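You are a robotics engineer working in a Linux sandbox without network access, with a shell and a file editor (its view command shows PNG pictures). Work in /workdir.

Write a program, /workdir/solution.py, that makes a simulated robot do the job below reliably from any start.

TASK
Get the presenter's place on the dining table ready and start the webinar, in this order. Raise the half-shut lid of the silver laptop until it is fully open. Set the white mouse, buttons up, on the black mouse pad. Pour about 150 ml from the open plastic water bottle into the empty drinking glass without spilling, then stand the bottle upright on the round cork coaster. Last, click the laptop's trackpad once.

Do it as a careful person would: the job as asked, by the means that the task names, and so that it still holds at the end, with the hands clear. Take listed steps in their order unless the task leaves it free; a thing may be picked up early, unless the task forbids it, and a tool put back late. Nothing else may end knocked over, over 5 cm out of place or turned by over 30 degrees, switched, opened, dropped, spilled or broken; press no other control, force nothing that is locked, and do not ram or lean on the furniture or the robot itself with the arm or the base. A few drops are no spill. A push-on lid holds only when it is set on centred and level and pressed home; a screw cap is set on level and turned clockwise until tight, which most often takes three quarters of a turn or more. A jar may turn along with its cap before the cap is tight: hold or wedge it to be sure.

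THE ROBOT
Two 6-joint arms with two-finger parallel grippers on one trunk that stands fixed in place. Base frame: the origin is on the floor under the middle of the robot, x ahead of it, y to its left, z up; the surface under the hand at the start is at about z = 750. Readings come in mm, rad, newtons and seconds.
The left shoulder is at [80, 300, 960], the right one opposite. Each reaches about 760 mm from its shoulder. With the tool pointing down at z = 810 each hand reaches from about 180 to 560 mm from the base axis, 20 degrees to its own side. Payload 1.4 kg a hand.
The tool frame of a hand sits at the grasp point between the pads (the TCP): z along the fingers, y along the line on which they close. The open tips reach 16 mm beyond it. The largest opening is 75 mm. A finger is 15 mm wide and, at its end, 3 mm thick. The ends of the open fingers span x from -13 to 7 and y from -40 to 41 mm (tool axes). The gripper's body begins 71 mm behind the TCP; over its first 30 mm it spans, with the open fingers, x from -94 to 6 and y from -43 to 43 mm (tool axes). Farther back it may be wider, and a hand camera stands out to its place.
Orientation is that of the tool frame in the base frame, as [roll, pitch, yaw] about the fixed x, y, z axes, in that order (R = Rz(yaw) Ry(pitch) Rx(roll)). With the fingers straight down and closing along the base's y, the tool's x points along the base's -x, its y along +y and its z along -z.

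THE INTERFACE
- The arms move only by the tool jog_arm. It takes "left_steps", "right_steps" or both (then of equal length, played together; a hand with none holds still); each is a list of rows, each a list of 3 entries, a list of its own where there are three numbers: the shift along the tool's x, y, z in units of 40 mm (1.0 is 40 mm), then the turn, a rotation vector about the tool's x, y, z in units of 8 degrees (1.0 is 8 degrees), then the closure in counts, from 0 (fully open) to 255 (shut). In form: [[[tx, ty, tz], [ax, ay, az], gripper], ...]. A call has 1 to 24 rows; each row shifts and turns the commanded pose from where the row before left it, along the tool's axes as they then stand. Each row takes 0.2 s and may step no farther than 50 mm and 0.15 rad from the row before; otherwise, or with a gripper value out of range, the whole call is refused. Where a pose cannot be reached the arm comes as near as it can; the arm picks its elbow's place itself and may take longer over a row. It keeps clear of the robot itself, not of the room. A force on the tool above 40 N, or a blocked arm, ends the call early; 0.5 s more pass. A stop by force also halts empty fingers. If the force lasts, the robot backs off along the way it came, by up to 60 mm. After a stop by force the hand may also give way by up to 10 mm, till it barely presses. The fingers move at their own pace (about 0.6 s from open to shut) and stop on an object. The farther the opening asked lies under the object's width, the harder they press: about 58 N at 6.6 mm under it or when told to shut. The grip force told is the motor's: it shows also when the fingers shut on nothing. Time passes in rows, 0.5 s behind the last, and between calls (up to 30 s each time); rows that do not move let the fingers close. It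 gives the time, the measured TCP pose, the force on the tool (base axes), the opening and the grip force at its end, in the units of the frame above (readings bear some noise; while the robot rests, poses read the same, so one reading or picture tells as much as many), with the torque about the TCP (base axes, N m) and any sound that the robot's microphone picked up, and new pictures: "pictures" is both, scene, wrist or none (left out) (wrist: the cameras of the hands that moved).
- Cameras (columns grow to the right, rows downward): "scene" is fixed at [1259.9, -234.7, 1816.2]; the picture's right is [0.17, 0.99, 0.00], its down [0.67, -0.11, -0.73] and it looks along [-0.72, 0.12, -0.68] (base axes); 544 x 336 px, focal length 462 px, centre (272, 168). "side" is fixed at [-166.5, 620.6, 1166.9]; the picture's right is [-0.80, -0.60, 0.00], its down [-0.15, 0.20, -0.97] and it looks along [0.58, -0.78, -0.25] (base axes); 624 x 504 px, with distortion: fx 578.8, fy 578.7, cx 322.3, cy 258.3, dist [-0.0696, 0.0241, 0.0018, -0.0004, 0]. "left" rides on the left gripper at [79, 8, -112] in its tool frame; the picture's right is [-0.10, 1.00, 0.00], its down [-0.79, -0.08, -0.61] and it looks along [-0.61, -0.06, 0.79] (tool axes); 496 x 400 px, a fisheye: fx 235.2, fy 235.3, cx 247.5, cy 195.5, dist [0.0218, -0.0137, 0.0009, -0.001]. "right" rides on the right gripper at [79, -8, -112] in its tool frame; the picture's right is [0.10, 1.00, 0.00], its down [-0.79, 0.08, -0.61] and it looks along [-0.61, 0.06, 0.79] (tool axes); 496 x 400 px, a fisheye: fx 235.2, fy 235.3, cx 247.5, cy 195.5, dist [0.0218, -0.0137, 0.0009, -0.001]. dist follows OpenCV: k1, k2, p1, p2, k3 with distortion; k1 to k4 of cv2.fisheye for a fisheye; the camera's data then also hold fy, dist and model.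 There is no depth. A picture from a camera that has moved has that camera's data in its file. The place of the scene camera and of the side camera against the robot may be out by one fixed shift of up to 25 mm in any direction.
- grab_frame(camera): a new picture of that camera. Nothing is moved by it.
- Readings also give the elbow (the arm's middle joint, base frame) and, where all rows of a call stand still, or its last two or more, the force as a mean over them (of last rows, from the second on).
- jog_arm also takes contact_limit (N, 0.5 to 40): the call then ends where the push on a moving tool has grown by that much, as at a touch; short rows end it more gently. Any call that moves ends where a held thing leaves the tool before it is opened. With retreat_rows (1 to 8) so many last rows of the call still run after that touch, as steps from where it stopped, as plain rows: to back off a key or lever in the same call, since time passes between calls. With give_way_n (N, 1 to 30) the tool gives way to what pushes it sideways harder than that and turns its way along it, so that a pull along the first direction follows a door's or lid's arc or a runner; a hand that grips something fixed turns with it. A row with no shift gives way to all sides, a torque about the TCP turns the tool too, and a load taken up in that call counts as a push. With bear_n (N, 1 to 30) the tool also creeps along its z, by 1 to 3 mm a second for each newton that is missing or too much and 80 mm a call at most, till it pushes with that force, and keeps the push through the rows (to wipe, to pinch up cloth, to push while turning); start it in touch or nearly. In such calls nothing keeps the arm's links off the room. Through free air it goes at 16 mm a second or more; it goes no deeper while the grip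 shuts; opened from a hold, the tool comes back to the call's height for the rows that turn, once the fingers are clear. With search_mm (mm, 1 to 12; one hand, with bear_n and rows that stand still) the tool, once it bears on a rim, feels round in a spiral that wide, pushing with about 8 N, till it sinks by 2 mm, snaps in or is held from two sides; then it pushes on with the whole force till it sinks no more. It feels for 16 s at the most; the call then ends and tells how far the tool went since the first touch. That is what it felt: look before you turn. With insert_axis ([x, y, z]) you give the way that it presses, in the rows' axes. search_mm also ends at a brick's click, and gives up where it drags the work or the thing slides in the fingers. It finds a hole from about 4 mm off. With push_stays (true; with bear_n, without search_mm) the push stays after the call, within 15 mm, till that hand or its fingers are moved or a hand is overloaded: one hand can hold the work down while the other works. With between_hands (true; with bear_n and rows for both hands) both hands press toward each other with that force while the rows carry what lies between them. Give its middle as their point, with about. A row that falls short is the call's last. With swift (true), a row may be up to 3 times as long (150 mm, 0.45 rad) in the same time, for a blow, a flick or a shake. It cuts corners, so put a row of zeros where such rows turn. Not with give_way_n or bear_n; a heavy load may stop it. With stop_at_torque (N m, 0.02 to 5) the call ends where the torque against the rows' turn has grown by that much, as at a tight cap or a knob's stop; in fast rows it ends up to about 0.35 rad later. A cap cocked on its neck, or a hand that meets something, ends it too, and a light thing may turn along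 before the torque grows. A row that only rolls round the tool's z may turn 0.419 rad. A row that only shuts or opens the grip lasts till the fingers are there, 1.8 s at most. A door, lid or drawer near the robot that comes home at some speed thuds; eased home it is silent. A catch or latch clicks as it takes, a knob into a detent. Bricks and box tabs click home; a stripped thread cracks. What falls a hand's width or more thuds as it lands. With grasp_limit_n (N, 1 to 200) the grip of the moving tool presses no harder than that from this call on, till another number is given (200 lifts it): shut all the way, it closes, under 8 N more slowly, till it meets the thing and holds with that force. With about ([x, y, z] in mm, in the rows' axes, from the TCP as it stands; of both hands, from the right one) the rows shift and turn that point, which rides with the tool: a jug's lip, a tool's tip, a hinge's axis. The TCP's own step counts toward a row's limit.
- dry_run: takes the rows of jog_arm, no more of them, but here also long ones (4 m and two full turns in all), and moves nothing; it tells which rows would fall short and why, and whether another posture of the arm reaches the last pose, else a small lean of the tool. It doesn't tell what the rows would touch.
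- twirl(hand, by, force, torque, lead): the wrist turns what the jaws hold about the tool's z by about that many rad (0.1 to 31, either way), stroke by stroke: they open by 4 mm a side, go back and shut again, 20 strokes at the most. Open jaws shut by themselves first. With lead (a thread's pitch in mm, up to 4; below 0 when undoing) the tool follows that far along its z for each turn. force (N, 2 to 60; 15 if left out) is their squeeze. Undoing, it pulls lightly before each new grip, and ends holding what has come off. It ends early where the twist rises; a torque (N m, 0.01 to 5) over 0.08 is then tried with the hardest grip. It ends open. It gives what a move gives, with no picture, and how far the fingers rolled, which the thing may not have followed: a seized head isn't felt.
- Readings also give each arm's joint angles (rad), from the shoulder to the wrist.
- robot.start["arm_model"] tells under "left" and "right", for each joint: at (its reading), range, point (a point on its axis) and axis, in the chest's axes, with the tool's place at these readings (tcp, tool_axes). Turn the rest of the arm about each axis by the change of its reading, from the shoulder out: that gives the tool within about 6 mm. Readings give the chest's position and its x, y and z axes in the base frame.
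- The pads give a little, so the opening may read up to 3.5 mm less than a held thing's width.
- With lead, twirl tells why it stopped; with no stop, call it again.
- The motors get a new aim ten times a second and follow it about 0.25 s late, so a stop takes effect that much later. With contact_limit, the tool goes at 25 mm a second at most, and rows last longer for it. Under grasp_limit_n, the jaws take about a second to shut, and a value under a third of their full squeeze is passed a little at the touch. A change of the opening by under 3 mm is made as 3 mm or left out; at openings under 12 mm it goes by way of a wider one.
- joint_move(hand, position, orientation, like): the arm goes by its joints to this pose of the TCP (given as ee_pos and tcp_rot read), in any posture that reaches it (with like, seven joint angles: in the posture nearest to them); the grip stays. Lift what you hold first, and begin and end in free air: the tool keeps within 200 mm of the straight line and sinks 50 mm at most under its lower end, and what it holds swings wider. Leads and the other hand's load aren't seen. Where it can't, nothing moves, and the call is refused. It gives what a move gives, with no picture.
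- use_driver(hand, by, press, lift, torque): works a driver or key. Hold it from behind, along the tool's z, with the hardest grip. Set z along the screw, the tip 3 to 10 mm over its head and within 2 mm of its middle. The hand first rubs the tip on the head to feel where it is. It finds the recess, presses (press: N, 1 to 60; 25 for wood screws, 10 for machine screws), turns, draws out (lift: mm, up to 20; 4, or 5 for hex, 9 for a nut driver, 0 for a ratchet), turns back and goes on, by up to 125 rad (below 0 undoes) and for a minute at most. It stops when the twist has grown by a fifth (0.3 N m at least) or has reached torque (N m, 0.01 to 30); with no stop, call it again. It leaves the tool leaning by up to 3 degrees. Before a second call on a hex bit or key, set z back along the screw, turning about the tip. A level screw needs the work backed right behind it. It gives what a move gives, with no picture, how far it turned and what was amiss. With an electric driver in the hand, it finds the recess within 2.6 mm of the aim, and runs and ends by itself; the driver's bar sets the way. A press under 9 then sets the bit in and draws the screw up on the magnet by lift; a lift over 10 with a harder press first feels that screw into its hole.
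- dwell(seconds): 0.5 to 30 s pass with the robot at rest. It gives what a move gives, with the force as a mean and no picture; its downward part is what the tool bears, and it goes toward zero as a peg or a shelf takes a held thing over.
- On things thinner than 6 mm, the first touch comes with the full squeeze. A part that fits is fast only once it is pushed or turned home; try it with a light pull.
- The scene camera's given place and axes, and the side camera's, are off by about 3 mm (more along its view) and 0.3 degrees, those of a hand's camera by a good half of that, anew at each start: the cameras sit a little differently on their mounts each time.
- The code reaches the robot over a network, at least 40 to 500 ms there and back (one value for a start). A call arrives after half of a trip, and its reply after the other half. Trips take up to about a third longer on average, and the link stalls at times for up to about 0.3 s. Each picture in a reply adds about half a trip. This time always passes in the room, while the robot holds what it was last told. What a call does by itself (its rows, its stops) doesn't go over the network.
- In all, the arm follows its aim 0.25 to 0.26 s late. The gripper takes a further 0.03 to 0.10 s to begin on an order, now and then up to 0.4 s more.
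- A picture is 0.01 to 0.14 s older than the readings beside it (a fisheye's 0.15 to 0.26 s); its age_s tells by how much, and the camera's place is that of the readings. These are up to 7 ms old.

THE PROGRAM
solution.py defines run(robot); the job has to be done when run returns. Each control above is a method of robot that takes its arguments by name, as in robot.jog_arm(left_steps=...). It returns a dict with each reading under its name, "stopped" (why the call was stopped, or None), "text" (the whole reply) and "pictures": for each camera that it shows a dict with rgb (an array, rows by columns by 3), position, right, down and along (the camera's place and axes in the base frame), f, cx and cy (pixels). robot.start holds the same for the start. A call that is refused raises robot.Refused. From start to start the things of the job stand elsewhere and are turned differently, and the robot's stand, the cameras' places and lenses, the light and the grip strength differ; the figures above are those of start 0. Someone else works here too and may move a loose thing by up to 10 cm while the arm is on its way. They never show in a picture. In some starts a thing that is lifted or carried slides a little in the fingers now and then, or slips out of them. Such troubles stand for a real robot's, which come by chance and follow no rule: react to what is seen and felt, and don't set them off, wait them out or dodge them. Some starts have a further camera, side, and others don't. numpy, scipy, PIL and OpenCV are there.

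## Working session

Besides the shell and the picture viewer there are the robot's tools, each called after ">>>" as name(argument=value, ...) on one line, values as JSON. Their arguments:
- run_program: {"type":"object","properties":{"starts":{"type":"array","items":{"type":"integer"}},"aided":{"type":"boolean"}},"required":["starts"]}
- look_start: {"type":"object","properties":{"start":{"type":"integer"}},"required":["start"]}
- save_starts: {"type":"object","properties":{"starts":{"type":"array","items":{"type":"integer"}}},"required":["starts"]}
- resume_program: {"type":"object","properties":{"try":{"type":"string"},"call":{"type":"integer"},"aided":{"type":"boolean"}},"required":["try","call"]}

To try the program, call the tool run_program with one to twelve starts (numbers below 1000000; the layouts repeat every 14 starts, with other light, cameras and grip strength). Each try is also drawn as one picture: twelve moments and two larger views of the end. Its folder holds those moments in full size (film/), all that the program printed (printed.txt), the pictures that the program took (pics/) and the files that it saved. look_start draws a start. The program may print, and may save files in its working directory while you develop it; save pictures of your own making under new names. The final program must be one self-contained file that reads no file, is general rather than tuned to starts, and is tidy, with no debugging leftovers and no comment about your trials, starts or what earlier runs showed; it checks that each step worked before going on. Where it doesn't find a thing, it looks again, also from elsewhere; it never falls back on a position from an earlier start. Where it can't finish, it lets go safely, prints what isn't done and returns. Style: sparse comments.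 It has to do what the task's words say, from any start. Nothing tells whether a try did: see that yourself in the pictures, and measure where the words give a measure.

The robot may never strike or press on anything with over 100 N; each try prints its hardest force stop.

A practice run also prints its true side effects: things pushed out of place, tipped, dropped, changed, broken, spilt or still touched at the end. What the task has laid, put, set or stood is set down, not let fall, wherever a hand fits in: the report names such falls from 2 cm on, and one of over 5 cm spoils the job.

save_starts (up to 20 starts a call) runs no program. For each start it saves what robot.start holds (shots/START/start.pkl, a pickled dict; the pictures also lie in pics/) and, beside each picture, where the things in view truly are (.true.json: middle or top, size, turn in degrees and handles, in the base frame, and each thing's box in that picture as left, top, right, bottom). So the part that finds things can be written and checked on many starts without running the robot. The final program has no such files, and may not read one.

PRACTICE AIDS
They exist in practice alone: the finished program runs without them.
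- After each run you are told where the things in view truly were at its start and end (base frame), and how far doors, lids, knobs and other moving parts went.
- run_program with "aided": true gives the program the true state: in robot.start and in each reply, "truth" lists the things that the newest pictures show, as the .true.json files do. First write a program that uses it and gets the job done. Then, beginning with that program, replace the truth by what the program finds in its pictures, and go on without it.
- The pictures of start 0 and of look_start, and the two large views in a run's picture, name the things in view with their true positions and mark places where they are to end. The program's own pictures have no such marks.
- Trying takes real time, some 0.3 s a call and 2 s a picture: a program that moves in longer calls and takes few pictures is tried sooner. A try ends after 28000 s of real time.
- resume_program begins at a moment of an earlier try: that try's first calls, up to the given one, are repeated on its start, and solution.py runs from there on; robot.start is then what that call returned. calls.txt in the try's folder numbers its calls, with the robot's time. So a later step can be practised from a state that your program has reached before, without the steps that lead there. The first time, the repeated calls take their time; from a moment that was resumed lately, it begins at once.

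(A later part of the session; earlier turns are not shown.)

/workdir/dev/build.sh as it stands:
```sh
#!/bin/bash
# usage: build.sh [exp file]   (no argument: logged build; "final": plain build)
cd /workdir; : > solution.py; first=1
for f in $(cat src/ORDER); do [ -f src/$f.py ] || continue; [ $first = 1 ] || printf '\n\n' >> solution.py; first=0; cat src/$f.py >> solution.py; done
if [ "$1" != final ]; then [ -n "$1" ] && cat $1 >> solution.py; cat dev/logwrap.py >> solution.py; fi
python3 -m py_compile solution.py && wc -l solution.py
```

>>> run_program(starts=[110,121,185,193])

```text
start 110: the program ran to its end; ended at 640 s after 347 calls; force stops 1, the hardest at 40 N; side effects: key left arrow was pressed out of turn; picture: runs/047_start110/film.png
truly, at the start (base frame, mm): laptop lid middle [646.0, 111.0, 847.0], turned to 44.8 degrees (shut 0.0, open 105.0); computer mouse middle [351.0, -46.0, 764.0], turned -114.0 degrees; mouse pad middle [374.0, 202.0, 762.0], turned 0.0 degrees; water bottle middle [543.0, -122.0, 856.0], turned 72.0 degrees; drinking glass middle [319.0, -156.0, 805.0], turned -31.0 degrees; cork coaster middle [561.0, -316.0, 753.0], turned 85.0 degrees; trackpad middle [701.0, 209.0, 765.0], slid to -0.0 (shut 0.0, open 1.0); right arrow key middle [556.0, 215.0, 764.0], slid to -0.0 (shut 0.0, open 2.0); backslash key middle [528.0, 165.0, 764.0], slid to -0.0 (shut 0.0, open 2.0); enter key middle [543.0, 178.0, 764.0], slid to -0.0 (shut 0.0, open 2.0); right shift key middle [557.0, 192.0, 764.0], slid to -0.0 (shut 0.0, open 2.0); delete key middle [523.0, 145.0, 764.0], slid to -0.0 (shut 0.0, open 2.0); down arrow key middle [573.0, 205.0, 764.0], slid to -0.0 (shut 0.0, open 2.0); power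 key middle [510.0, 133.0, 764.0], slid to -0.0 (shut 0.0, open 2.0); right bracket key middle [545.0, 155.0, 764.0], slid to -0.0 (shut 0.0, open 2.0); quote key middle [566.0, 165.0, 764.0], slid to -0.0 (shut 0.0, open 2.0)
truly, at the end (base frame, mm): laptop lid middle [585.0, 3.0, 867.0], turned to 111.3 degrees (shut 0.0, open 105.0); computer mouse middle [351.0, -46.0, 764.0], turned -114.0 degrees; mouse pad middle [374.0, 202.0, 762.0], turned 0.0 degrees; water bottle middle [543.0, -122.0, 856.0], turned 72.0 degrees; drinking glass middle [319.0, -156.0, 805.0], turned -31.0 degrees; cork coaster middle [561.0, -316.0, 753.0], turned 85.0 degrees; trackpad middle [701.0, 206.0, 766.0], slid to -0.0 (shut 0.0, open 1.0); menu key middle [622.0, 175.0, 765.0], slid to -0.0 (shut 0.0, open 2.0); comma key middle [617.0, 156.0, 765.0], slid to -0.0 (shut 0.0, open 2.0); left arrow key middle [606.0, 184.0, 765.0], slid to -0.0 (shut 0.0, open 2.0); M key middle [634.0, 146.0, 765.0], slid to -0.0 (shut 0.0, open 2.0); period key middle [600.0, 165.0, 765.0], slid to -0.0 (shut 0.0, open 2.0); N key middle [650.0, 137.0, 765.0], slid to -0.0 (shut 0.0, open 2.0); K key middle [616.0, 134.0, 765.0], slid to -0.0 (shut 0.0, open 2.0); L key middle [599.0, 144.0, 765.0], slid to -0.0 (shut 0.0, open 2.0); up arrow key middle [589.0, 194.0, 765.0], slid to -0.0 (shut 0.0, open 2.0)
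truly, parts that move: laptop lid turns from 0 (shut) to 105 (open) degrees: 44.8 at the start, 44.8 to 111.3 on the way, 111.3 at the end; trackpad slides from 0 (shut) to 1 (open) mm: -0 at the start, -0 to 1 on the way, -0 at the end; right arrow key slides from 0 (shut) to 2 (open) mm: -0 at the start, -0 to -0 on the way, -0 at the end; backslash key slides from 0 (shut) to 2 (open) mm: -0 at the start, -0 to -0 on the way, -0 at the end; enter key slides from 0 (shut) to 2 (open) mm: -0 at the start, -0 to -0 on the way, -0 at the end; right shift key slides from 0 (shut) to 2 (open) mm: -0 at the start, -0 to -0 on the way, -0 at the end; delete key slides from 0 (shut) to 2 (open) mm: -0 at the start, -0 to -0 on the way, -0 at the end; down arrow key slides from 0 (shut) to 2 (open) mm: -0 at the start, -0 to -0 on the way, -0 at the end
(np.float64(36.19621774833137), array([ 0., 24., 75.]), np.float64(10.498756086852154))
 211 212 211  221 121 222  221 221 221

start 121: the program ran to its end; ended at 572 s after 350 calls; force stops 5, the hardest at 40 N; side effects: key left arrow was pressed out of turn; picture: runs/047_start121/film.png
truly, at the start (base frame, mm): laptop lid middle [696.0, 111.0, 847.0], turned to 44.8 degrees (shut 0.0, open 105.0); computer mouse middle [427.0, -6.0, 764.0], turned -104.0 degrees; mouse pad middle [424.0, 202.0, 762.0], turned 0.0 degrees; water bottle middle [599.0, -141.0, 856.0], turned -99.0 degrees; drinking glass middle [402.0, -96.0, 805.0], turned 88.0 degrees; cork coaster middle [550.0, -287.0, 753.0], turned 76.0 degrees; trackpad middle [751.0, 209.0, 765.0], slid to -0.0 (shut 0.0, open 1.0); right arrow key middle [606.0, 215.0, 764.0], slid to -0.0 (shut 0.0, open 2.0); down arrow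 key middle [623.0, 205.0, 764.0], slid to -0.0 (shut 0.0, open 2.0); lid middle [650.0, -400.0, 756.0], turned 0.0 degrees; right mouse button middle [448.0, -27.0, 767.0], slid to -0.0 (shut 0.0, open 1.0); left mouse button middle [456.0, 3.0, 767.0], slid to -0.0 (shut 0.0, open 1.0); laptop middle [717.0, 149.0, 758.0], turned 151.0 degrees; slide clicker middle [650.0, -550.0, 759.0], turned 0.0 degrees; clicker back button middle [656.0, -550.0, 768.0], slid to -0.0 (shut 0.0, open 2.0); space key middle [732.0, 144.0, 764.0], slid to -0.0 (shut 0.0, open 2.0)
truly, at the end (base frame, mm): laptop lid middle [637.0, 7.0, 868.0], turned to 109.4 degrees (shut 0.0, open 105.0); computer mouse middle [427.0, -6.0, 764.0], turned -104.0 degrees; mouse pad middle [424.0, 202.0, 762.0], turned 0.0 degrees; water bottle middle [599.0, -141.0, 856.0], turned -99.0 degrees; drinking glass middle [402.0, -96.0, 805.0], turned 88.0 degrees; cork coaster middle [550.0, -287.0, 753.0], turned 76.0 degrees; trackpad middle [751.0, 207.0, 766.0], slid to -0.0 (shut 0.0, open 1.0); menu key middle [672.0, 175.0, 765.0], slid to -0.0 (shut 0.0, open 2.0); comma key middle [667.0, 156.0, 765.0], slid to -0.0 (shut 0.0, open 2.0); left arrow key middle [656.0, 185.0, 765.0], slid to -0.0 (shut 0.0, open 2.0); M key middle [684.0, 147.0, 765.0], slid to -0.0 (shut 0.0, open 2.0); period key middle [650.0, 166.0, 765.0], slid to -0.0 (shut 0.0, open 2.0); N key middle [701.0, 137.0, 765.0], slid to -0.0 (shut 0.0, open 2.0); K key middle [666.0, 135.0, 765.0], slid to -0.0 (shut 0.0, open 2.0); up arrow key middle [639.0, 194.0, 765.0], slid to -0.0 (shut 0.0, open 2.0); L key middle [649.0, 144.0, 765.0], slid to -0.0 (shut 0.0, open 2.0)
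truly, parts that move: laptop lid turns from 0 (shut) to 105 (open) degrees: 44.8 at the start, 44.8 to 109.4 on the way, 109.4 at the end; trackpad slides from 0 (shut) to 1 (open) mm: -0 at the start, -0 to 0.9 on the way, -0 at the end; right arrow key slides from 0 (shut) to 2 (open) mm: -0 at the start, -0 to -0 on the way, -0 at the end; down arrow key slides from 0 (shut) to 2 (open) mm: -0 at the start, -0 to -0 on the way, -0 at the end; right mouse button slides from 0 (shut) to 1 (open) mm: -0 at the start, -0 to -0 on the way, -0 at the end; left mouse button slides from 0 (shut) to 1 (open) mm: -0 at the start, -0 to -0 on the way, -0 at the end; clicker back button slides from 0 (shut) to 2 (open) mm: -0 at the start, -0 to -0 on the way, -0 at the end; space key slides from 0 (shut) to 2 (open) mm: -0 at the start, -0 to -0 on the way, -0 at the end
(np.float64(36.19621774833136), array([ 0., 24., 75.]), np.float64(10.49875608685204))
 311 112 111  111 311 121  111 111 121

start 185: the program ran to its end; ended at 526 s after 341 calls; force stops 5, the hardest at 40 N; side effects: key left arrow was pressed out of turn; key up arrow was pressed out of turn; picture: runs/047_start185/film.png
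truly, at the start (base frame, mm): laptop lid middle [596.0, 111.0, 846.0], turned to 44.4 degrees (shut 0.0, open 105.0); computer mouse middle [271.0, -9.0, 764.0], turned 160.0 degrees; mouse pad middle [324.0, 202.0, 762.0], turned 0.0 degrees; water bottle middle [470.0, -98.0, 856.0], turned 155.0 degrees; drinking glass middle [464.0, -214.0, 805.0], turned -171.0 degrees; cork coaster middle [412.0, -329.0, 753.0], turned 5.0 degrees; trackpad middle [651.0, 209.0, 765.0], slid to -0.0 (shut 0.0, open 1.0); right arrow key middle [506.0, 215.0, 764.0], slid to -0.0 (shut 0.0, open 2.0); right shift key middle [507.0, 192.0, 764.0], slid to -0.0 (shut 0.0, open 2.0); enter key middle [493.0, 178.0, 764.0], slid to -0.0 (shut 0.0, open 2.0); down arrow key middle [523.0, 205.0, 764.0], slid to -0.0 (shut 0.0, open 2.0); backslash key middle [478.0, 165.0, 764.0], slid to -0.0 (shut 0.0, open 2.0); delete key middle [473.0, 145.0, 764.0], slid to -0.0 (shut 0.0, open 2.0); right bracket key middle [495.0, 155.0, 764.0], slid to -0.0 (shut 0.0, open 2.0); up arrow key middle [539.0, 196.0, 764.0], slid to -0.0 (shut 0.0, open 2.0); quote key middle [516.0, 165.0, 764.0], slid to -0.0 (shut 0.0, open 2.0)
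truly, at the end (base frame, mm): laptop lid middle [543.0, 6.0, 869.0], turned to 108.1 degrees (shut 0.0, open 105.0); computer mouse middle [271.0, -9.0, 764.0], turned 160.0 degrees; mouse pad middle [324.0, 202.0, 762.0], turned 0.0 degrees; water bottle middle [470.0, -98.0, 856.0], turned 155.0 degrees; drinking glass middle [464.0, -214.0, 805.0], turned -171.0 degrees; cork coaster middle [412.0, -329.0, 753.0], turned 5.0 degrees; trackpad middle [661.0, 201.0, 766.0], slid to -0.0 (shut 0.0, open 1.0); menu key middle [581.0, 172.0, 765.0], slid to -0.0 (shut 0.0, open 2.0); left arrow key middle [565.0, 182.0, 765.0], slid to -0.0 (shut 0.0, open 2.0); comma key middle [576.0, 153.0, 765.0], slid to -0.0 (shut 0.0, open 2.0); period key middle [559.0, 163.0, 765.0], slid to -0.0 (shut 0.0, open 2.0); M key middle [592.0, 143.0, 765.0], slid to -0.0 (shut 0.0, open 2.0); up arrow key middle [549.0, 192.0, 765.0], slid to -0.0 (shut 0.0, open 2.0); slash key middle [543.0, 173.0, 765.0], slid to -0.0 (shut 0.0, open 2.0); L key middle [557.0, 141.0, 765.0], slid to -0.0 (shut 0.0, open 2.0); K key middle [574.0, 131.0, 765.0], slid to -0.0 (shut 0.0, open 2.0)
truly, parts that move: laptop lid turns from 0 (shut) to 105 (open) degrees: 44.4 at the start, 44.4 to 108.8 on the way, 108.1 at the end; trackpad slides from 0 (shut) to 1 (open) mm: -0 at the start, -0 to 1 on the way, -0 at the end; right arrow key slides from 0 (shut) to 2 (open) mm: -0 at the start, -0 to -0 on the way, -0 at the end; right shift key slides from 0 (shut) to 2 (open) mm: -0 at the start, -0 to -0 on the way, -0 at the end; enter key slides from 0 (shut) to 2 (open) mm: -0 at the start, -0 to -0 on the way, -0 at the end; down arrow key slides from 0 (shut) to 2 (open) mm: -0 at the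 start, -0 to -0 on the way, -0 at the end; backslash key slides from 0 (shut) to 2 (open) mm: -0 at the start, -0 to -0 on the way, -0 at the end; delete key slides from 0 (shut) to 2 (open) mm: -0 at the start, -0 to -0 on the way, -0 at the end
(np.float64(36.19621774833135), array([  0.,  24., -75.]), np.float64(10.498756086851813))
 312 211 122  111 112 212  111+ 211 121

start 193: the program ran to its end; ended at 484 s after 339 calls; force stops 9, the hardest at 40 N; side effects: key slash was pressed out of turn; key left arrow was pressed out of turn; picture: runs/047_start193/film.png
truly, at the start (base frame, mm): laptop lid middle [596.0, 61.0, 847.0], turned to 44.8 degrees (shut 0.0, open 105.0); computer mouse middle [288.0, -90.0, 764.0], turned -53.0 degrees; mouse pad middle [324.0, 152.0, 762.0], turned 0.0 degrees; water bottle middle [569.0, -214.0, 856.0], turned 32.0 degrees; drinking glass middle [399.0, -211.0, 805.0], turned 32.0 degrees; cork coaster middle [418.0, -393.0, 753.0], turned 151.0 degrees; trackpad middle [651.0, 159.0, 765.0], slid to -0.0 (shut 0.0, open 1.0); right arrow key middle [506.0, 165.0, 764.0], slid to -0.0 (shut 0.0, open 2.0); down arrow key middle [523.0, 155.0, 764.0], slid to -0.0 (shut 0.0, open 2.0); right shift key middle [507.0, 142.0, 764.0], slid to -0.0 (shut 0.0, open 2.0); enter key middle [493.0, 128.0, 764.0], slid to -0.0 (shut 0.0, open 2.0); backslash key middle [478.0, 115.0, 764.0], slid to -0.0 (shut 0.0, open 2.0); up arrow key middle [539.0, 146.0, 764.0], slid to -0.0 (shut 0.0, open 2.0); lid middle [550.0, -450.0, 756.0], turned 0.0 degrees; right bracket key middle [495.0, 105.0, 764.0], slid to -0.0 (shut 0.0, open 2.0); delete key middle [473.0, 95.0, 764.0], slid to -0.0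 (shut 0.0, open 2.0)
truly, at the end (base frame, mm): laptop lid middle [544.0, -36.0, 868.0], turned to 108.5 degrees (shut 0.0, open 105.0); computer mouse middle [288.0, -90.0, 764.0], turned -53.0 degrees; mouse pad middle [324.0, 152.0, 762.0], turned 0.0 degrees; water bottle middle [569.0, -214.0, 856.0], turned 32.0 degrees; drinking glass middle [399.0, -211.0, 805.0], turned 32.0 degrees; cork coaster middle [418.0, -393.0, 753.0], turned 151.0 degrees; trackpad middle [669.0, 156.0, 766.0], slid to -0.0 (shut 0.0, open 1.0); menu key middle [589.0, 129.0, 765.0], slid to -0.0 (shut 0.0, open 2.0); comma key middle [582.0, 110.0, 765.0], slid to -0.0 (shut 0.0, open 2.0); period key middle [566.0, 120.0, 765.0], slid to -0.0 (shut 0.0, open 2.0); left arrow key middle [572.0, 139.0, 765.0], slid to -0.0 (shut 0.0, open 2.0); M key middle [598.0, 99.0, 765.0], slid to -0.0 (shut 0.0, open 2.0); L key middle [564.0, 99.0, 765.0], slid to -0.0 (shut 0.0, open 2.0); K key middle [580.0, 89.0, 765.0], slid to -0.0 (shut 0.0, open 2.0); slash key middle [550.0, 131.0, 765.0], slid to -0.0 (shut 0.0, open 2.0); semicolon key middle [548.0, 109.0, 765.0], slid to -0.0 (shut 0.0, open 2.0)
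truly, parts that move: laptop lid turns from 0 (shut) to 105 (open) degrees: 44.8 at the start, 44.8 to 108.5 on the way, 108.5 at the end; trackpad slides from 0 (shut) to 1 (open) mm: -0 at the start, -0 to 1 on the way, -0 at the end; right arrow key slides from 0 (shut) to 2 (open) mm: -0 at the start, -0 to -0 on the way, -0 at the end; down arrow key slides from 0 (shut) to 2 (open) mm: -0 at the start, -0 to -0 on the way, -0 at the end; right shift key slides from 0 (shut) to 2 (open) mm: -0 at the start, -0 to -0 on the way, -0 at the end; enter key slides from 0 (shut) to 2 (open) mm: -0 at the start, -0 to -0 on the way, -0 at the end; backslash key slides from 0 (shut) to 2 (open) mm: -0 at the start, -0 to -0 on the way, -0 at the end; up arrow key slides from 0 (shut) to 2 (open) mm: -0 at the start, -0 to -0 on the way, -0 at the end
(np.float64(36.196217748331364), array([ 0., 24., 75.]), np.float64(10.498756086852154))
 311 111 111  111 111 112  111 121 111
```

```bash
cd /workdir; dev/build.sh final; cmp solution.py bak/045/solution.py && echo same
```

```text
1872 solution.py
same
```

>>> run_program(starts=[194,195,196,197,198,199,200,201,202,203,204,205])

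```text
start 194: the program ran to its end; ended at 410 s after 389 calls; force stops 0; side effects: none; picture: runs/048_start194/film.png
truly, at the start (base frame, mm): laptop lid middle [646.0, 111.0, 847.0], turned to 44.8 degrees (shut 0.0, open 105.0); computer mouse middle [351.0, -46.0, 764.0], turned -114.0 degrees; mouse pad middle [374.0, 202.0, 762.0], turned 0.0 degrees; water bottle middle [543.0, -122.0, 856.0], turned 72.0 degrees; drinking glass middle [319.0, -156.0, 805.0], turned -31.0 degrees; cork coaster middle [561.0, -316.0, 753.0], turned 85.0 degrees; trackpad middle [701.0, 209.0, 765.0], slid to -0.0 (shut 0.0, open 1.0); right arrow key middle [556.0, 215.0, 764.0], slid to -0.0 (shut 0.0, open 2.0); right shift key middle [557.0, 192.0, 764.0], slid to -0.0 (shut 0.0, open 2.0); down arrow key middle [573.0, 205.0, 764.0], slid to -0.0 (shut 0.0, open 2.0); up arrow key middle [589.0, 196.0, 764.0], slid to -0.0 (shut 0.0, open 2.0); lid middle [600.0, -400.0, 756.0], turned 0.0 degrees; right mouse button middle [368.0, -71.0, 767.0], slid to -0.0 (shut 0.0, open 1.0); left arrow key middle [606.0, 187.0, 764.0], slid to -0.0 (shut 0.0, open 2.0); mouse wheel middle [374.0, -56.0, 768.0], turned to 0.0 degrees (shut 0.0, open 360.0); left mouse button middle [381.0, -42.0, 767.0], slid to -0.0 (shut 0.0, open 1.0)
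truly, at the end (base frame, mm): laptop lid middle [587.0, 7.0, 868.0], turned to 109.1 degrees (shut 0.0, open 105.0); computer mouse middle [368.0, 183.0, 768.0], turned -90.0 degrees; mouse pad middle [374.0, 202.0, 762.0], turned 0.0 degrees; water bottle middle [564.0, -317.0, 862.0], turned 34.0 degrees; drinking glass middle [319.0, -156.0, 805.0], turned -31.0 degrees; cork coaster middle [561.0, -316.0, 753.0], turned 85.0 degrees; trackpad middle [701.0, 207.0, 766.0], slid to -0.0 (shut 0.0, open 1.0); left mouse button middle [393.0, 199.0, 771.0], slid to -0.0 (shut 0.0, open 1.0); right mouse button middle [393.0, 167.0, 771.0], slid to -0.0 (shut 0.0, open 1.0); backslash key middle [527.0, 163.0, 765.0], slid to -0.0 (shut 0.0, open 2.0); right arrow key middle [556.0, 213.0, 765.0], slid to -0.0 (shut 0.0, open 2.0); delete key middle [522.0, 144.0, 765.0], slid to -0.0 (shut 0.0, open 2.0); enter key middle [543.0, 176.0, 765.0], slid to -0.0 (shut 0.0, open 2.0); right shift key middle [557.0, 191.0, 765.0], slid to -0.0 (shut 0.0, open 2.0); right bracket key middle [544.0, 154.0, 765.0], slid to -0.0 (shut 0.0, open 2.0); down arrow key middle [572.0, 204.0, 765.0], slid to -0.0 (shut 0.0, open 2.0)
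truly, parts that move: laptop lid turns from 0 (shut) to 105 (open) degrees: 44.8 at the start, 44.8 to 109.1 on the way, 109.1 at the end; trackpad slides from 0 (shut) to 1 (open) mm: -0 at the start, -0 to 1 on the way, -0 at the end; right arrow key slides from 0 (shut) to 2 (open) mm: -0 at the start, -0 to -0 on the way, -0 at the end; right shift key slides from 0 (shut) to 2 (open) mm: -0 at the start, -0 to -0 on the way, -0 at the end; down arrow key slides from 0 (shut) to 2 (open) mm: -0 at the start, -0 to -0 on the way, -0 at the end; up arrow key slides from 0 (shut) to 2 (open) mm: -0 at the start, -0 to -0 on the way, -0 at the end; right mouse button slides from 0 (shut) to 1 (open) mm: -0 at the start, -0 to -0 on the way, -0 at the end; left arrow key slides from 0 (shut) to 2 (open) mm: -0 at the start, -0 to -0 on the way, -0 at the end
All done, with about 150 ml in the glass.

start 195: the program ran to its end; ended at 399 s after 343 calls; force stops 0; side effects: none; picture: runs/048_start195/film.png
truly, at the start (base frame, mm): laptop lid middle [646.0, 161.0, 847.0], turned to 44.8 degrees (shut 0.0, open 105.0); computer mouse middle [347.0, 22.0, 764.0], turned -86.0 degrees; mouse pad middle [374.0, 252.0, 762.0], turned 0.0 degrees; water bottle middle [556.0, -56.0, 856.0], turned -10.0 degrees; drinking glass middle [355.0, -73.0, 805.0], turned 137.0 degrees; cork coaster middle [334.0, -254.0, 753.0], turned -7.0 degrees; trackpad middle [701.0, 259.0, 765.0], slid to -0.0 (shut 0.0, open 1.0); backslash key middle [528.0, 215.0, 764.0], slid to -0.0 (shut 0.0, open 2.0); right arrow key middle [556.0, 265.0, 764.0], slid to -0.0 (shut 0.0, open 2.0); enter key middle [543.0, 228.0, 764.0], slid to -0.0 (shut 0.0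, open 2.0); right shift key middle [557.0, 242.0, 764.0], slid to -0.0 (shut 0.0, open 2.0); right bracket key middle [545.0, 205.0, 764.0], slid to -0.0 (shut 0.0, open 2.0); down arrow key middle [573.0, 255.0, 764.0], slid to -0.0 (shut 0.0, open 2.0); quote key middle [566.0, 215.0, 764.0], slid to -0.0 (shut 0.0, open 2.0); up arrow key middle [589.0, 246.0, 764.0], slid to -0.0 (shut 0.0, open 2.0); slash key middle [584.0, 227.0, 764.0], slid to -0.0 (shut 0.0, open 2.0)
truly, at the end (base frame, mm): laptop lid middle [589.0, 61.0, 869.0], turned to 106.6 degrees (shut 0.0, open 105.0); computer mouse middle [372.0, 233.0, 768.0], turned -29.0 degrees; mouse pad middle [374.0, 252.0, 762.0], turned 0.0 degrees; water bottle middle [338.0, -256.0, 862.0], turned 11.0 degrees; drinking glass middle [355.0, -73.0, 805.0], turned 137.0 degrees; cork coaster middle [334.0, -254.0, 753.0], turned -7.0 degrees; trackpad middle [701.0, 257.0, 766.0], slid to -0.0 (shut 0.0, open 1.0); left mouse button middle [371.0, 263.0, 771.0], slid to -0.0 (shut 0.0, open 1.0); right mouse button middle [398.0, 248.0, 771.0], slid to -0.0 (shut 0.0, open 1.0); power key middle [510.0, 182.0, 765.0], slid to -0.0 (shut 0.0, open 2.0); backslash key middle [527.0, 213.0, 765.0], slid to -0.0 (shut 0.0, open 2.0); delete key middle [522.0, 194.0, 765.0], slid to -0.0 (shut 0.0, open 2.0); enter key middle [543.0, 227.0, 765.0], slid to -0.0 (shut 0.0, open 2.0); right arrow key middle [556.0, 264.0, 765.0], slid to -0.0 (shut 0.0, open 2.0); louder key middle [527.0, 172.0, 765.0], slid to -0.0 (shut 0.0, open 2.0); right bracket key middle [544.0, 204.0, 765.0], slid to -0.0 (shut 0.0, open 2.0)
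truly, parts that move: laptop lid turns from 0 (shut) to 105 (open) degrees: 44.8 at the start, 44.8 to 106.6 on the way, 106.6 at the end; trackpad slides from 0 (shut) to 1 (open) mm: -0 at the start, -0 to 1 on the way, -0 at the end; backslash key slides from 0 (shut) to 2 (open) mm: -0 at the start, -0 to -0 on the way, -0 at the end; right arrow key slides from 0 (shut) to 2 (open) mm: -0 at the start, -0 to -0 on the way, -0 at the end; enter key slides from 0 (shut) to 2 (open) mm: -0 at the start, -0 to -0 on the way, -0 at the end; right shift key slides from 0 (shut) to 2 (open) mm: -0 at the start, -0 to -0 on the way, -0 at the end; right bracket key slides from 0 (shut) to 2 (open) mm: -0 at the start, -0 to -0 on the way, -0 at the end; down arrow key slides from 0 (shut) to 2 (open) mm: -0 at the start, -0 to -0 on the way, -0 at the end
All done, with about 147 ml in the glass.

start 196: the program ran to its end; ended at 456 s after 368 calls; force stops 0; side effects: none; picture: runs/048_start196/film.png
truly, at the start (base frame, mm): laptop lid middle [596.0, 61.0, 847.0], turned to 44.8 degrees (shut 0.0, open 105.0); computer mouse middle [275.0, -55.0, 764.0], turned -47.0 degrees; mouse pad middle [324.0, 152.0, 762.0], turned 0.0 degrees; water bottle middle [566.0, -298.0, 856.0], turned -83.0 degrees; drinking glass middle [282.0, -175.0, 805.0], turned 102.0 degrees; cork coaster middle [371.0, -409.0, 753.0], turned -109.0 degrees; trackpad middle [651.0, 159.0, 765.0], slid to -0.0 (shut 0.0, open 1.0); right arrow key middle [506.0, 165.0, 764.0], slid to -0.0 (shut 0.0, open 2.0); down arrow key middle [523.0, 155.0, 764.0], slid to -0.0 (shut 0.0, open 2.0); right shift key middle [507.0, 142.0, 764.0], slid to -0.0 (shut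 0.0, open 2.0); enter key middle [493.0, 128.0, 764.0], slid to -0.0 (shut 0.0, open 2.0); backslash key middle [478.0, 115.0, 764.0], slid to -0.0 (shut 0.0, open 2.0); up arrow key middle [539.0, 146.0, 764.0], slid to -0.0 (shut 0.0, open 2.0); lid middle [550.0, -450.0, 756.0], turned 0.0 degrees; right bracket key middle [495.0, 105.0, 764.0], slid to -0.0 (shut 0.0, open 2.0); delete key middle [473.0, 95.0, 764.0], slid to -0.0 (shut 0.0, open 2.0)
truly, at the end (base frame, mm): laptop lid middle [538.0, -41.0, 869.0], turned to 107.8 degrees (shut 0.0, open 105.0); computer mouse middle [319.0, 132.0, 768.0], turned -75.0 degrees; mouse pad middle [324.0, 152.0, 762.0], turned 0.0 degrees; water bottle middle [371.0, -412.0, 862.0], turned -54.0 degrees; drinking glass middle [282.0, -175.0, 805.0], turned 102.0 degrees; cork coaster middle [371.0, -409.0, 753.0], turned -109.0 degrees; trackpad middle [651.0, 157.0, 766.0], slid to -0.0 (shut 0.0, open 1.0); left mouse button middle [340.0, 154.0, 771.0], slid to -0.0 (shut 0.0, open 1.0); right mouse button middle [348.0, 123.0, 771.0], slid to -0.0 (shut 0.0, open 1.0); enter key middle [493.0, 126.0, 765.0], slid to -0.0 (shut 0.0, open 2.0); right shift key middle [507.0, 141.0, 765.0], slid to -0.0 (shut 0.0, open 2.0); delete key middle [472.0, 94.0, 765.0], slid to -0.0 (shut 0.0, open 2.0); power key middle [460.0, 82.0, 765.0], slid to -0.0 (shut 0.0, open 2.0); right bracket key middle [494.0, 104.0, 765.0], slid to -0.0 (shut 0.0, open 2.0); lid middle [550.0, -450.0, 756.0], turned 0.0 degrees; quote key middle [516.0, 113.0, 765.0], slid to -0.0 (shut 0.0, open 2.0)
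truly, parts that move: laptop lid turns from 0 (shut) to 105 (open) degrees: 44.8 at the start, 44.8 to 107.8 on the way, 107.8 at the end; trackpad slides from 0 (shut) to 1 (open) mm: -0 at the start, -0 to 1 on the way, -0 at the end; right arrow key slides from 0 (shut) to 2 (open) mm: -0 at the start, -0 to -0 on the way, -0 at the end; down arrow key slides from 0 (shut) to 2 (open) mm: -0 at the start, -0 to -0 on the way, -0 at the end; right shift key slides from 0 (shut) to 2 (open) mm: -0 at the start, -0 to -0 on the way, -0 at the end; enter key slides from 0 (shut) to 2 (open) mm: -0 at the start, -0 to -0 on the way, -0 at the end; backslash key slides from 0 (shut) to 2 (open) mm: -0 at the start, -0 to -0 on the way, -0 at the end; up arrow key slides from 0 (shut) to 2 (open) mm: -0 at the start, -0 to -0 on the way, -0 at the end
All done, with about 150 ml in the glass.

start 197: the program ran to its end; ended at 517 s after 419 calls; force stops 0; side effects: none; picture: runs/048_start197/film.png
truly, at the start (base frame, mm): laptop lid middle [626.0, 288.0, 847.0], turned to 44.8 degrees (shut 0.0, open 105.0); computer mouse middle [474.0, -14.0, 764.0], turned 156.0 degrees; mouse pad middle [370.0, 160.0, 762.0], turned 45.0 degrees; water bottle middle [735.0, 30.0, 856.0], turned 84.0 degrees; drinking glass middle [614.0, -158.0, 805.0], turned 171.0 degrees; cork coaster middle [758.0, -232.0, 753.0], turned 105.0 degrees; trackpad middle [596.0, 396.0, 765.0], slid to -0.0 (shut 0.0, open 1.0); right arrow key middle [489.0, 298.0, 764.0], slid to -0.0 (shut 0.0, open 2.0); right shift key middle [505.0, 282.0, 764.0], slid to -0.0 (shut 0.0, open 2.0); down arrow key middle [507.0, 303.0, 764.0], slid to -0.0 (shut 0.0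, open 2.0); enter key middle [506.0, 262.0, 764.0], slid to -0.0 (shut 0.0, open 2.0); backslash key middle [504.0, 242.0, 764.0], slid to -0.0 (shut 0.0, open 2.0); up arrow key middle [526.0, 308.0, 764.0], slid to -0.0 (shut 0.0, open 2.0); delete key middle [514.0, 225.0, 764.0], slid to -0.0 (shut 0.0, open 2.0); right bracket key middle [523.0, 247.0, 764.0], slid to -0.0 (shut 0.0, open 2.0); quote key middle [531.0, 270.0, 764.0], slid to -0.0 (shut 0.0, open 2.0)
truly, at the end (base frame, mm): laptop lid middle [657.0, 173.0, 868.0], turned to 108.9 degrees (shut 0.0, open 105.0); computer mouse middle [373.0, 148.0, 768.0], turned 136.0 degrees; mouse pad middle [370.0, 160.0, 762.0], turned 45.0 degrees; water bottle middle [755.0, -230.0, 862.0], turned 75.0 degrees; drinking glass middle [614.0, -158.0, 805.0], turned 171.0 degrees; cork coaster middle [758.0, -232.0, 753.0], turned 105.0 degrees; trackpad middle [597.0, 394.0, 766.0], slid to -0.0 (shut 0.0, open 1.0); right mouse button middle [344.0, 141.0, 771.0], slid to -0.0 (shut 0.0, open 1.0); left mouse button middle [366.0, 119.0, 771.0], slid to -0.0 (shut 0.0, open 1.0); right arrow key middle [490.0, 296.0, 765.0], slid to -0.0 (shut 0.0, open 2.0); down arrow key middle [508.0, 301.0, 765.0], slid to -0.0 (shut 0.0, open 2.0); right shift key middle [506.0, 281.0, 765.0], slid to -0.0 (shut 0.0, open 2.0); enter key middle [507.0, 261.0, 765.0], slid to -0.0 (shut 0.0, open 2.0); backslash key middle [505.0, 241.0, 765.0], slid to -0.0 (shut 0.0, open 2.0); up arrow key middle [527.0, 306.0, 765.0], slid to -0.0 (shut 0.0, open 2.0); delete key middle [515.0, 223.0, 765.0], slid to -0.0 (shut 0.0, open 2.0)
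truly, parts that move: laptop lid turns from 0 (shut) to 105 (open) degrees: 44.8 at the start, 44.8 to 108.9 on the way, 108.9 at the end; trackpad slides from 0 (shut) to 1 (open) mm: -0 at the start, -0 to 1 on the way, -0 at the end; right arrow key slides from 0 (shut) to 2 (open) mm: -0 at the start, -0 to -0 on the way, -0 at the end; right shift key slides from 0 (shut) to 2 (open) mm: -0 at the start, -0 to -0 on the way, -0 at the end; down arrow key slides from 0 (shut) to 2 (open) mm: -0 at the start, -0 to -0 on the way, -0 at the end; enter key slides from 0 (shut) to 2 (open) mm: -0 at the start, -0 to -0 on the way, -0 at the end; backslash key slides from 0 (shut) to 2 (open) mm: -0 at the start, -0 to -0 on the way, -0 at the end; up arrow key slides from 0 (shut) to 2 (open) mm: -0 at the start, -0 to -0 on the way, -0 at the end
All done, with about 150 ml in the glass.

start 198: the program ran to its end; ended at 586 s after 380 calls; force stops 0; side effects: none; picture: runs/048_start198/film.png
truly, at the start (base frame, mm): laptop lid middle [546.0, 161.0, 847.0], turned to 44.8 degrees (shut 0.0, open 105.0); computer mouse middle [240.0, 8.0, 764.0], turned 126.0 degrees; mouse pad middle [274.0, 252.0, 762.0], turned 0.0 degrees; water bottle middle [451.0, -99.0, 856.0], turned 70.0 degrees; drinking glass middle [242.0, -152.0, 805.0], turned -115.0 degrees; cork coaster middle [348.0, -339.0, 753.0], turned 43.0 degrees; trackpad middle [601.0, 259.0, 765.0], slid to -0.0 (shut 0.0, open 1.0); lid middle [500.0, -350.0, 756.0], turned 0.0 degrees; backslash key middle [428.0, 215.0, 764.0], slid to -0.0 (shut 0.0, open 2.0); right arrow key middle [456.0, 265.0, 764.0], slid to -0.0 (shut 0.0, open 2.0); enter key middle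 [443.0, 228.0, 764.0], slid to -0.0 (shut 0.0, open 2.0); right shift key middle [457.0, 242.0, 764.0], slid to -0.0 (shut 0.0, open 2.0); down arrow key middle [473.0, 255.0, 764.0], slid to -0.0 (shut 0.0, open 2.0); quote key middle [466.0, 215.0, 764.0], slid to -0.0 (shut 0.0, open 2.0); up arrow key middle [489.0, 246.0, 764.0], slid to -0.0 (shut 0.0, open 2.0); slash key middle [484.0, 227.0, 764.0], slid to -0.0 (shut 0.0, open 2.0)
truly, at the end (base frame, mm): laptop lid middle [488.0, 60.0, 869.0], turned to 107.6 degrees (shut 0.0, open 105.0); computer mouse middle [271.0, 234.0, 768.0], turned 106.0 degrees; mouse pad middle [274.0, 252.0, 762.0], turned 0.0 degrees; water bottle middle [345.0, -338.0, 862.0], turned 20.0 degrees; drinking glass middle [242.0, -152.0, 805.0], turned -115.0 degrees; cork coaster middle [348.0, -339.0, 753.0], turned 43.0 degrees; trackpad middle [601.0, 257.0, 766.0], slid to -0.0 (shut 0.0, open 1.0); left mouse button middle [251.0, 212.0, 771.0], slid to -0.0 (shut 0.0, open 1.0); backslash key middle [427.0, 214.0, 765.0], slid to -0.0 (shut 0.0, open 2.0); delete key middle [422.0, 194.0, 765.0], slid to -0.0 (shut 0.0, open 2.0); right arrow key middle [456.0, 264.0, 765.0], slid to -0.0 (shut 0.0, open 2.0); enter key middle [443.0, 227.0, 765.0], slid to -0.0 (shut 0.0, open 2.0); right shift key middle [457.0, 241.0, 765.0], slid to -0.0 (shut 0.0, open 2.0); right bracket key middle [444.0, 204.0, 765.0], slid to -0.0 (shut 0.0, open 2.0); down arrow key middle [473.0, 254.0, 765.0], slid to -0.0 (shut 0.0, open 2.0); equals key middle [443.0, 183.0, 765.0], slid to -0.0 (shut 0.0, open 2.0)
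truly, parts that move: laptop lid turns from 0 (shut) to 105 (open) degrees: 44.8 at the start, 44.8 to 107.6 on the way, 107.6 at the end; trackpad slides from 0 (shut) to 1 (open) mm: -0 at the start, -0 to 1 on the way, -0 at the end; backslash key slides from 0 (shut) to 2 (open) mm: -0 at the start, -0 to -0 on the way, -0 at the end; right arrow key slides from 0 (shut) to 2 (open) mm: -0 at the start, -0 to -0 on the way, -0 at the end; enter key slides from 0 (shut) to 2 (open) mm: -0 at the start, -0 to -0 on the way, -0 at the end; right shift key slides from 0 (shut) to 2 (open) mm: -0 at the start, -0 to -0 on the way, -0 at the end; down arrow key slides from 0 (shut) to 2 (open) mm: -0 at the start, -0 to -0 on the way, -0 at the end; quote key slides from 0 (shut) to 2 (open) mm: -0 at the start, -0 to -0 on the way, -0 at the end
All done, with about 151 ml in the glass.

start 199: the program ran to its end; ended at 421 s after 369 calls; force stops 0; side effects: none; picture: runs/048_start199/film.png
truly, at the start (base frame, mm): laptop lid middle [596.0, 111.0, 846.0], turned to 44.3 degrees (shut 0.0, open 105.0); computer mouse middle [271.0, -9.0, 764.0], turned 160.0 degrees; mouse pad middle [324.0, 202.0, 762.0], turned 0.0 degrees; water bottle middle [470.0, -98.0, 856.0], turned 155.0 degrees; drinking glass middle [464.0, -214.0, 805.0], turned -171.0 degrees; cork coaster middle [412.0, -329.0, 753.0], turned 5.0 degrees; trackpad middle [651.0, 209.0, 765.0], slid to -0.0 (shut 0.0, open 1.0); right arrow key middle [506.0, 215.0, 764.0], slid to -0.0 (shut 0.0, open 2.0); right shift key middle [507.0, 192.0, 764.0], slid to -0.0 (shut 0.0, open 2.0); enter key middle [493.0, 178.0, 764.0], slid to -0.0 (shut 0.0, open 2.0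); down arrow key middle [523.0, 205.0, 764.0], slid to -0.0 (shut 0.0, open 2.0); backslash key middle [478.0, 165.0, 764.0], slid to -0.0 (shut 0.0, open 2.0); delete key middle [473.0, 145.0, 764.0], slid to -0.0 (shut 0.0, open 2.0); right bracket key middle [495.0, 155.0, 764.0], slid to -0.0 (shut 0.0, open 2.0); up arrow key middle [539.0, 196.0, 764.0], slid to -0.0 (shut 0.0, open 2.0); quote key middle [516.0, 165.0, 764.0], slid to -0.0 (shut 0.0, open 2.0)
truly, at the end (base frame, mm): laptop lid middle [539.0, 10.0, 869.0], turned to 107.3 degrees (shut 0.0, open 105.0); computer mouse middle [319.0, 185.0, 768.0], turned -75.0 degrees; mouse pad middle [324.0, 202.0, 762.0], turned 0.0 degrees; water bottle middle [415.0, -332.0, 862.0], turned -158.0 degrees; drinking glass middle [464.0, -214.0, 805.0], turned -171.0 degrees; cork coaster middle [412.0, -329.0, 753.0], turned 5.0 degrees; trackpad middle [651.0, 207.0, 766.0], slid to -0.0 (shut 0.0, open 1.0); left mouse button middle [340.0, 207.0, 771.0], slid to -0.0 (shut 0.0, open 1.0); right mouse button middle [348.0, 176.0, 771.0], slid to -0.0 (shut 0.0, open 1.0); right arrow key middle [506.0, 214.0, 765.0], slid to -0.0 (shut 0.0, open 2.0); enter key middle [493.0, 177.0, 765.0], slid to -0.0 (shut 0.0, open 2.0); right shift key middle [507.0, 191.0, 765.0], slid to -0.0 (shut 0.0, open 2.0); down arrow key middle [523.0, 204.0, 765.0], slid to -0.0 (shut 0.0, open 2.0); up arrow key middle [539.0, 195.0, 765.0], slid to -0.0 (shut 0.0, open 2.0); left bracket key middle [511.0, 145.0, 765.0], slid to -0.0 (shut 0.0, open 2.0); lid middle [550.0, -400.0, 756.0], turned 0.0 degrees
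truly, parts that move: laptop lid turns from 0 (shut) to 105 (open) degrees: 44.3 at the start, 44.3 to 107.3 on the way, 107.3 at the end; trackpad slides from 0 (shut) to 1 (open) mm: -0 at the start, -0 to 1 on the way, -0 at the end; right arrow key slides from 0 (shut) to 2 (open) mm: -0 at the start, -0 to -0 on the way, -0 at the end; right shift key slides from 0 (shut) to 2 (open) mm: -0 at the start, -0 to -0 on the way, -0 at the end; enter key slides from 0 (shut) to 2 (open) mm: -0 at the start, -0 to -0 on the way, -0 at the end; down arrow key slides from 0 (shut) to 2 (open) mm: -0 at the start, -0 to -0 on the way, -0 at the end; backslash key slides from 0 (shut) to 2 (open) mm: -0 at the start, -0 to -0 on the way, -0 at the end; delete key slides from 0 (shut) to 2 (open) mm: -0 at the start, -0 to -0 on the way, -0 at the end
All done, with about 151 ml in the glass.

start 200: the program ran to its end; ended at 460 s after 358 calls; force stops 0; side effects: none; picture: runs/048_start200/film.png
truly, at the start (base frame, mm): laptop lid middle [646.0, 111.0, 847.0], turned to 44.8 degrees (shut 0.0, open 105.0); computer mouse middle [326.0, -26.0, 764.0], turned -59.0 degrees; mouse pad middle [374.0, 202.0, 762.0], turned 0.0 degrees; water bottle middle [532.0, -190.0, 856.0], turned 126.0 degrees; drinking glass middle [340.0, -179.0, 805.0], turned 161.0 degrees; cork coaster middle [349.0, -312.0, 753.0], turned 30.0 degrees; trackpad middle [701.0, 209.0, 765.0], slid to -0.0 (shut 0.0, open 1.0); right arrow key middle [556.0, 215.0, 764.0], slid to -0.0 (shut 0.0, open 2.0); delete key middle [523.0, 145.0, 764.0], slid to -0.0 (shut 0.0, open 2.0); down arrow key middle [573.0, 205.0, 764.0], slid to -0.0 (shut 0.0, open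 2.0); up arrow key middle [589.0, 196.0, 764.0], slid to -0.0 (shut 0.0, open 2.0); lid middle [600.0, -400.0, 756.0], turned 0.0 degrees; left arrow key middle [606.0, 187.0, 764.0], slid to -0.0 (shut 0.0, open 2.0); menu key middle [623.0, 177.0, 764.0], slid to -0.0 (shut 0.0, open 2.0); right mouse button middle [356.0, -26.0, 767.0], slid to -0.0 (shut 0.0, open 1.0); mouse wheel middle [348.0, -13.0, 768.0], turned to 0.0 degrees (shut 0.0, open 360.0)
truly, at the end (base frame, mm): laptop lid middle [587.0, 7.0, 868.0], turned to 109.3 degrees (shut 0.0, open 105.0); computer mouse middle [368.0, 186.0, 768.0], turned 105.0 degrees; mouse pad middle [374.0, 202.0, 762.0], turned 0.0 degrees; water bottle middle [355.0, -311.0, 862.0], turned 140.0 degrees; drinking glass middle [340.0, -179.0, 805.0], turned 161.0 degrees; cork coaster middle [350.0, -312.0, 753.0], turned 30.0 degrees; trackpad middle [701.0, 207.0, 766.0], slid to -0.0 (shut 0.0, open 1.0); right mouse button middle [339.0, 194.0, 771.0], slid to -0.0 (shut 0.0, open 1.0); left mouse button middle [347.0, 164.0, 771.0], slid to -0.0 (shut 0.0, open 1.0); right arrow key middle [556.0, 213.0, 765.0], slid to -0.0 (shut 0.0, open 2.0); delete key middle [522.0, 144.0, 765.0], slid to -0.0 (shut 0.0, open 2.0); enter key middle [543.0, 176.0, 765.0], slid to -0.0 (shut 0.0, open 2.0); right shift key middle [556.0, 190.0, 765.0], slid to -0.0 (shut 0.0, open 2.0)
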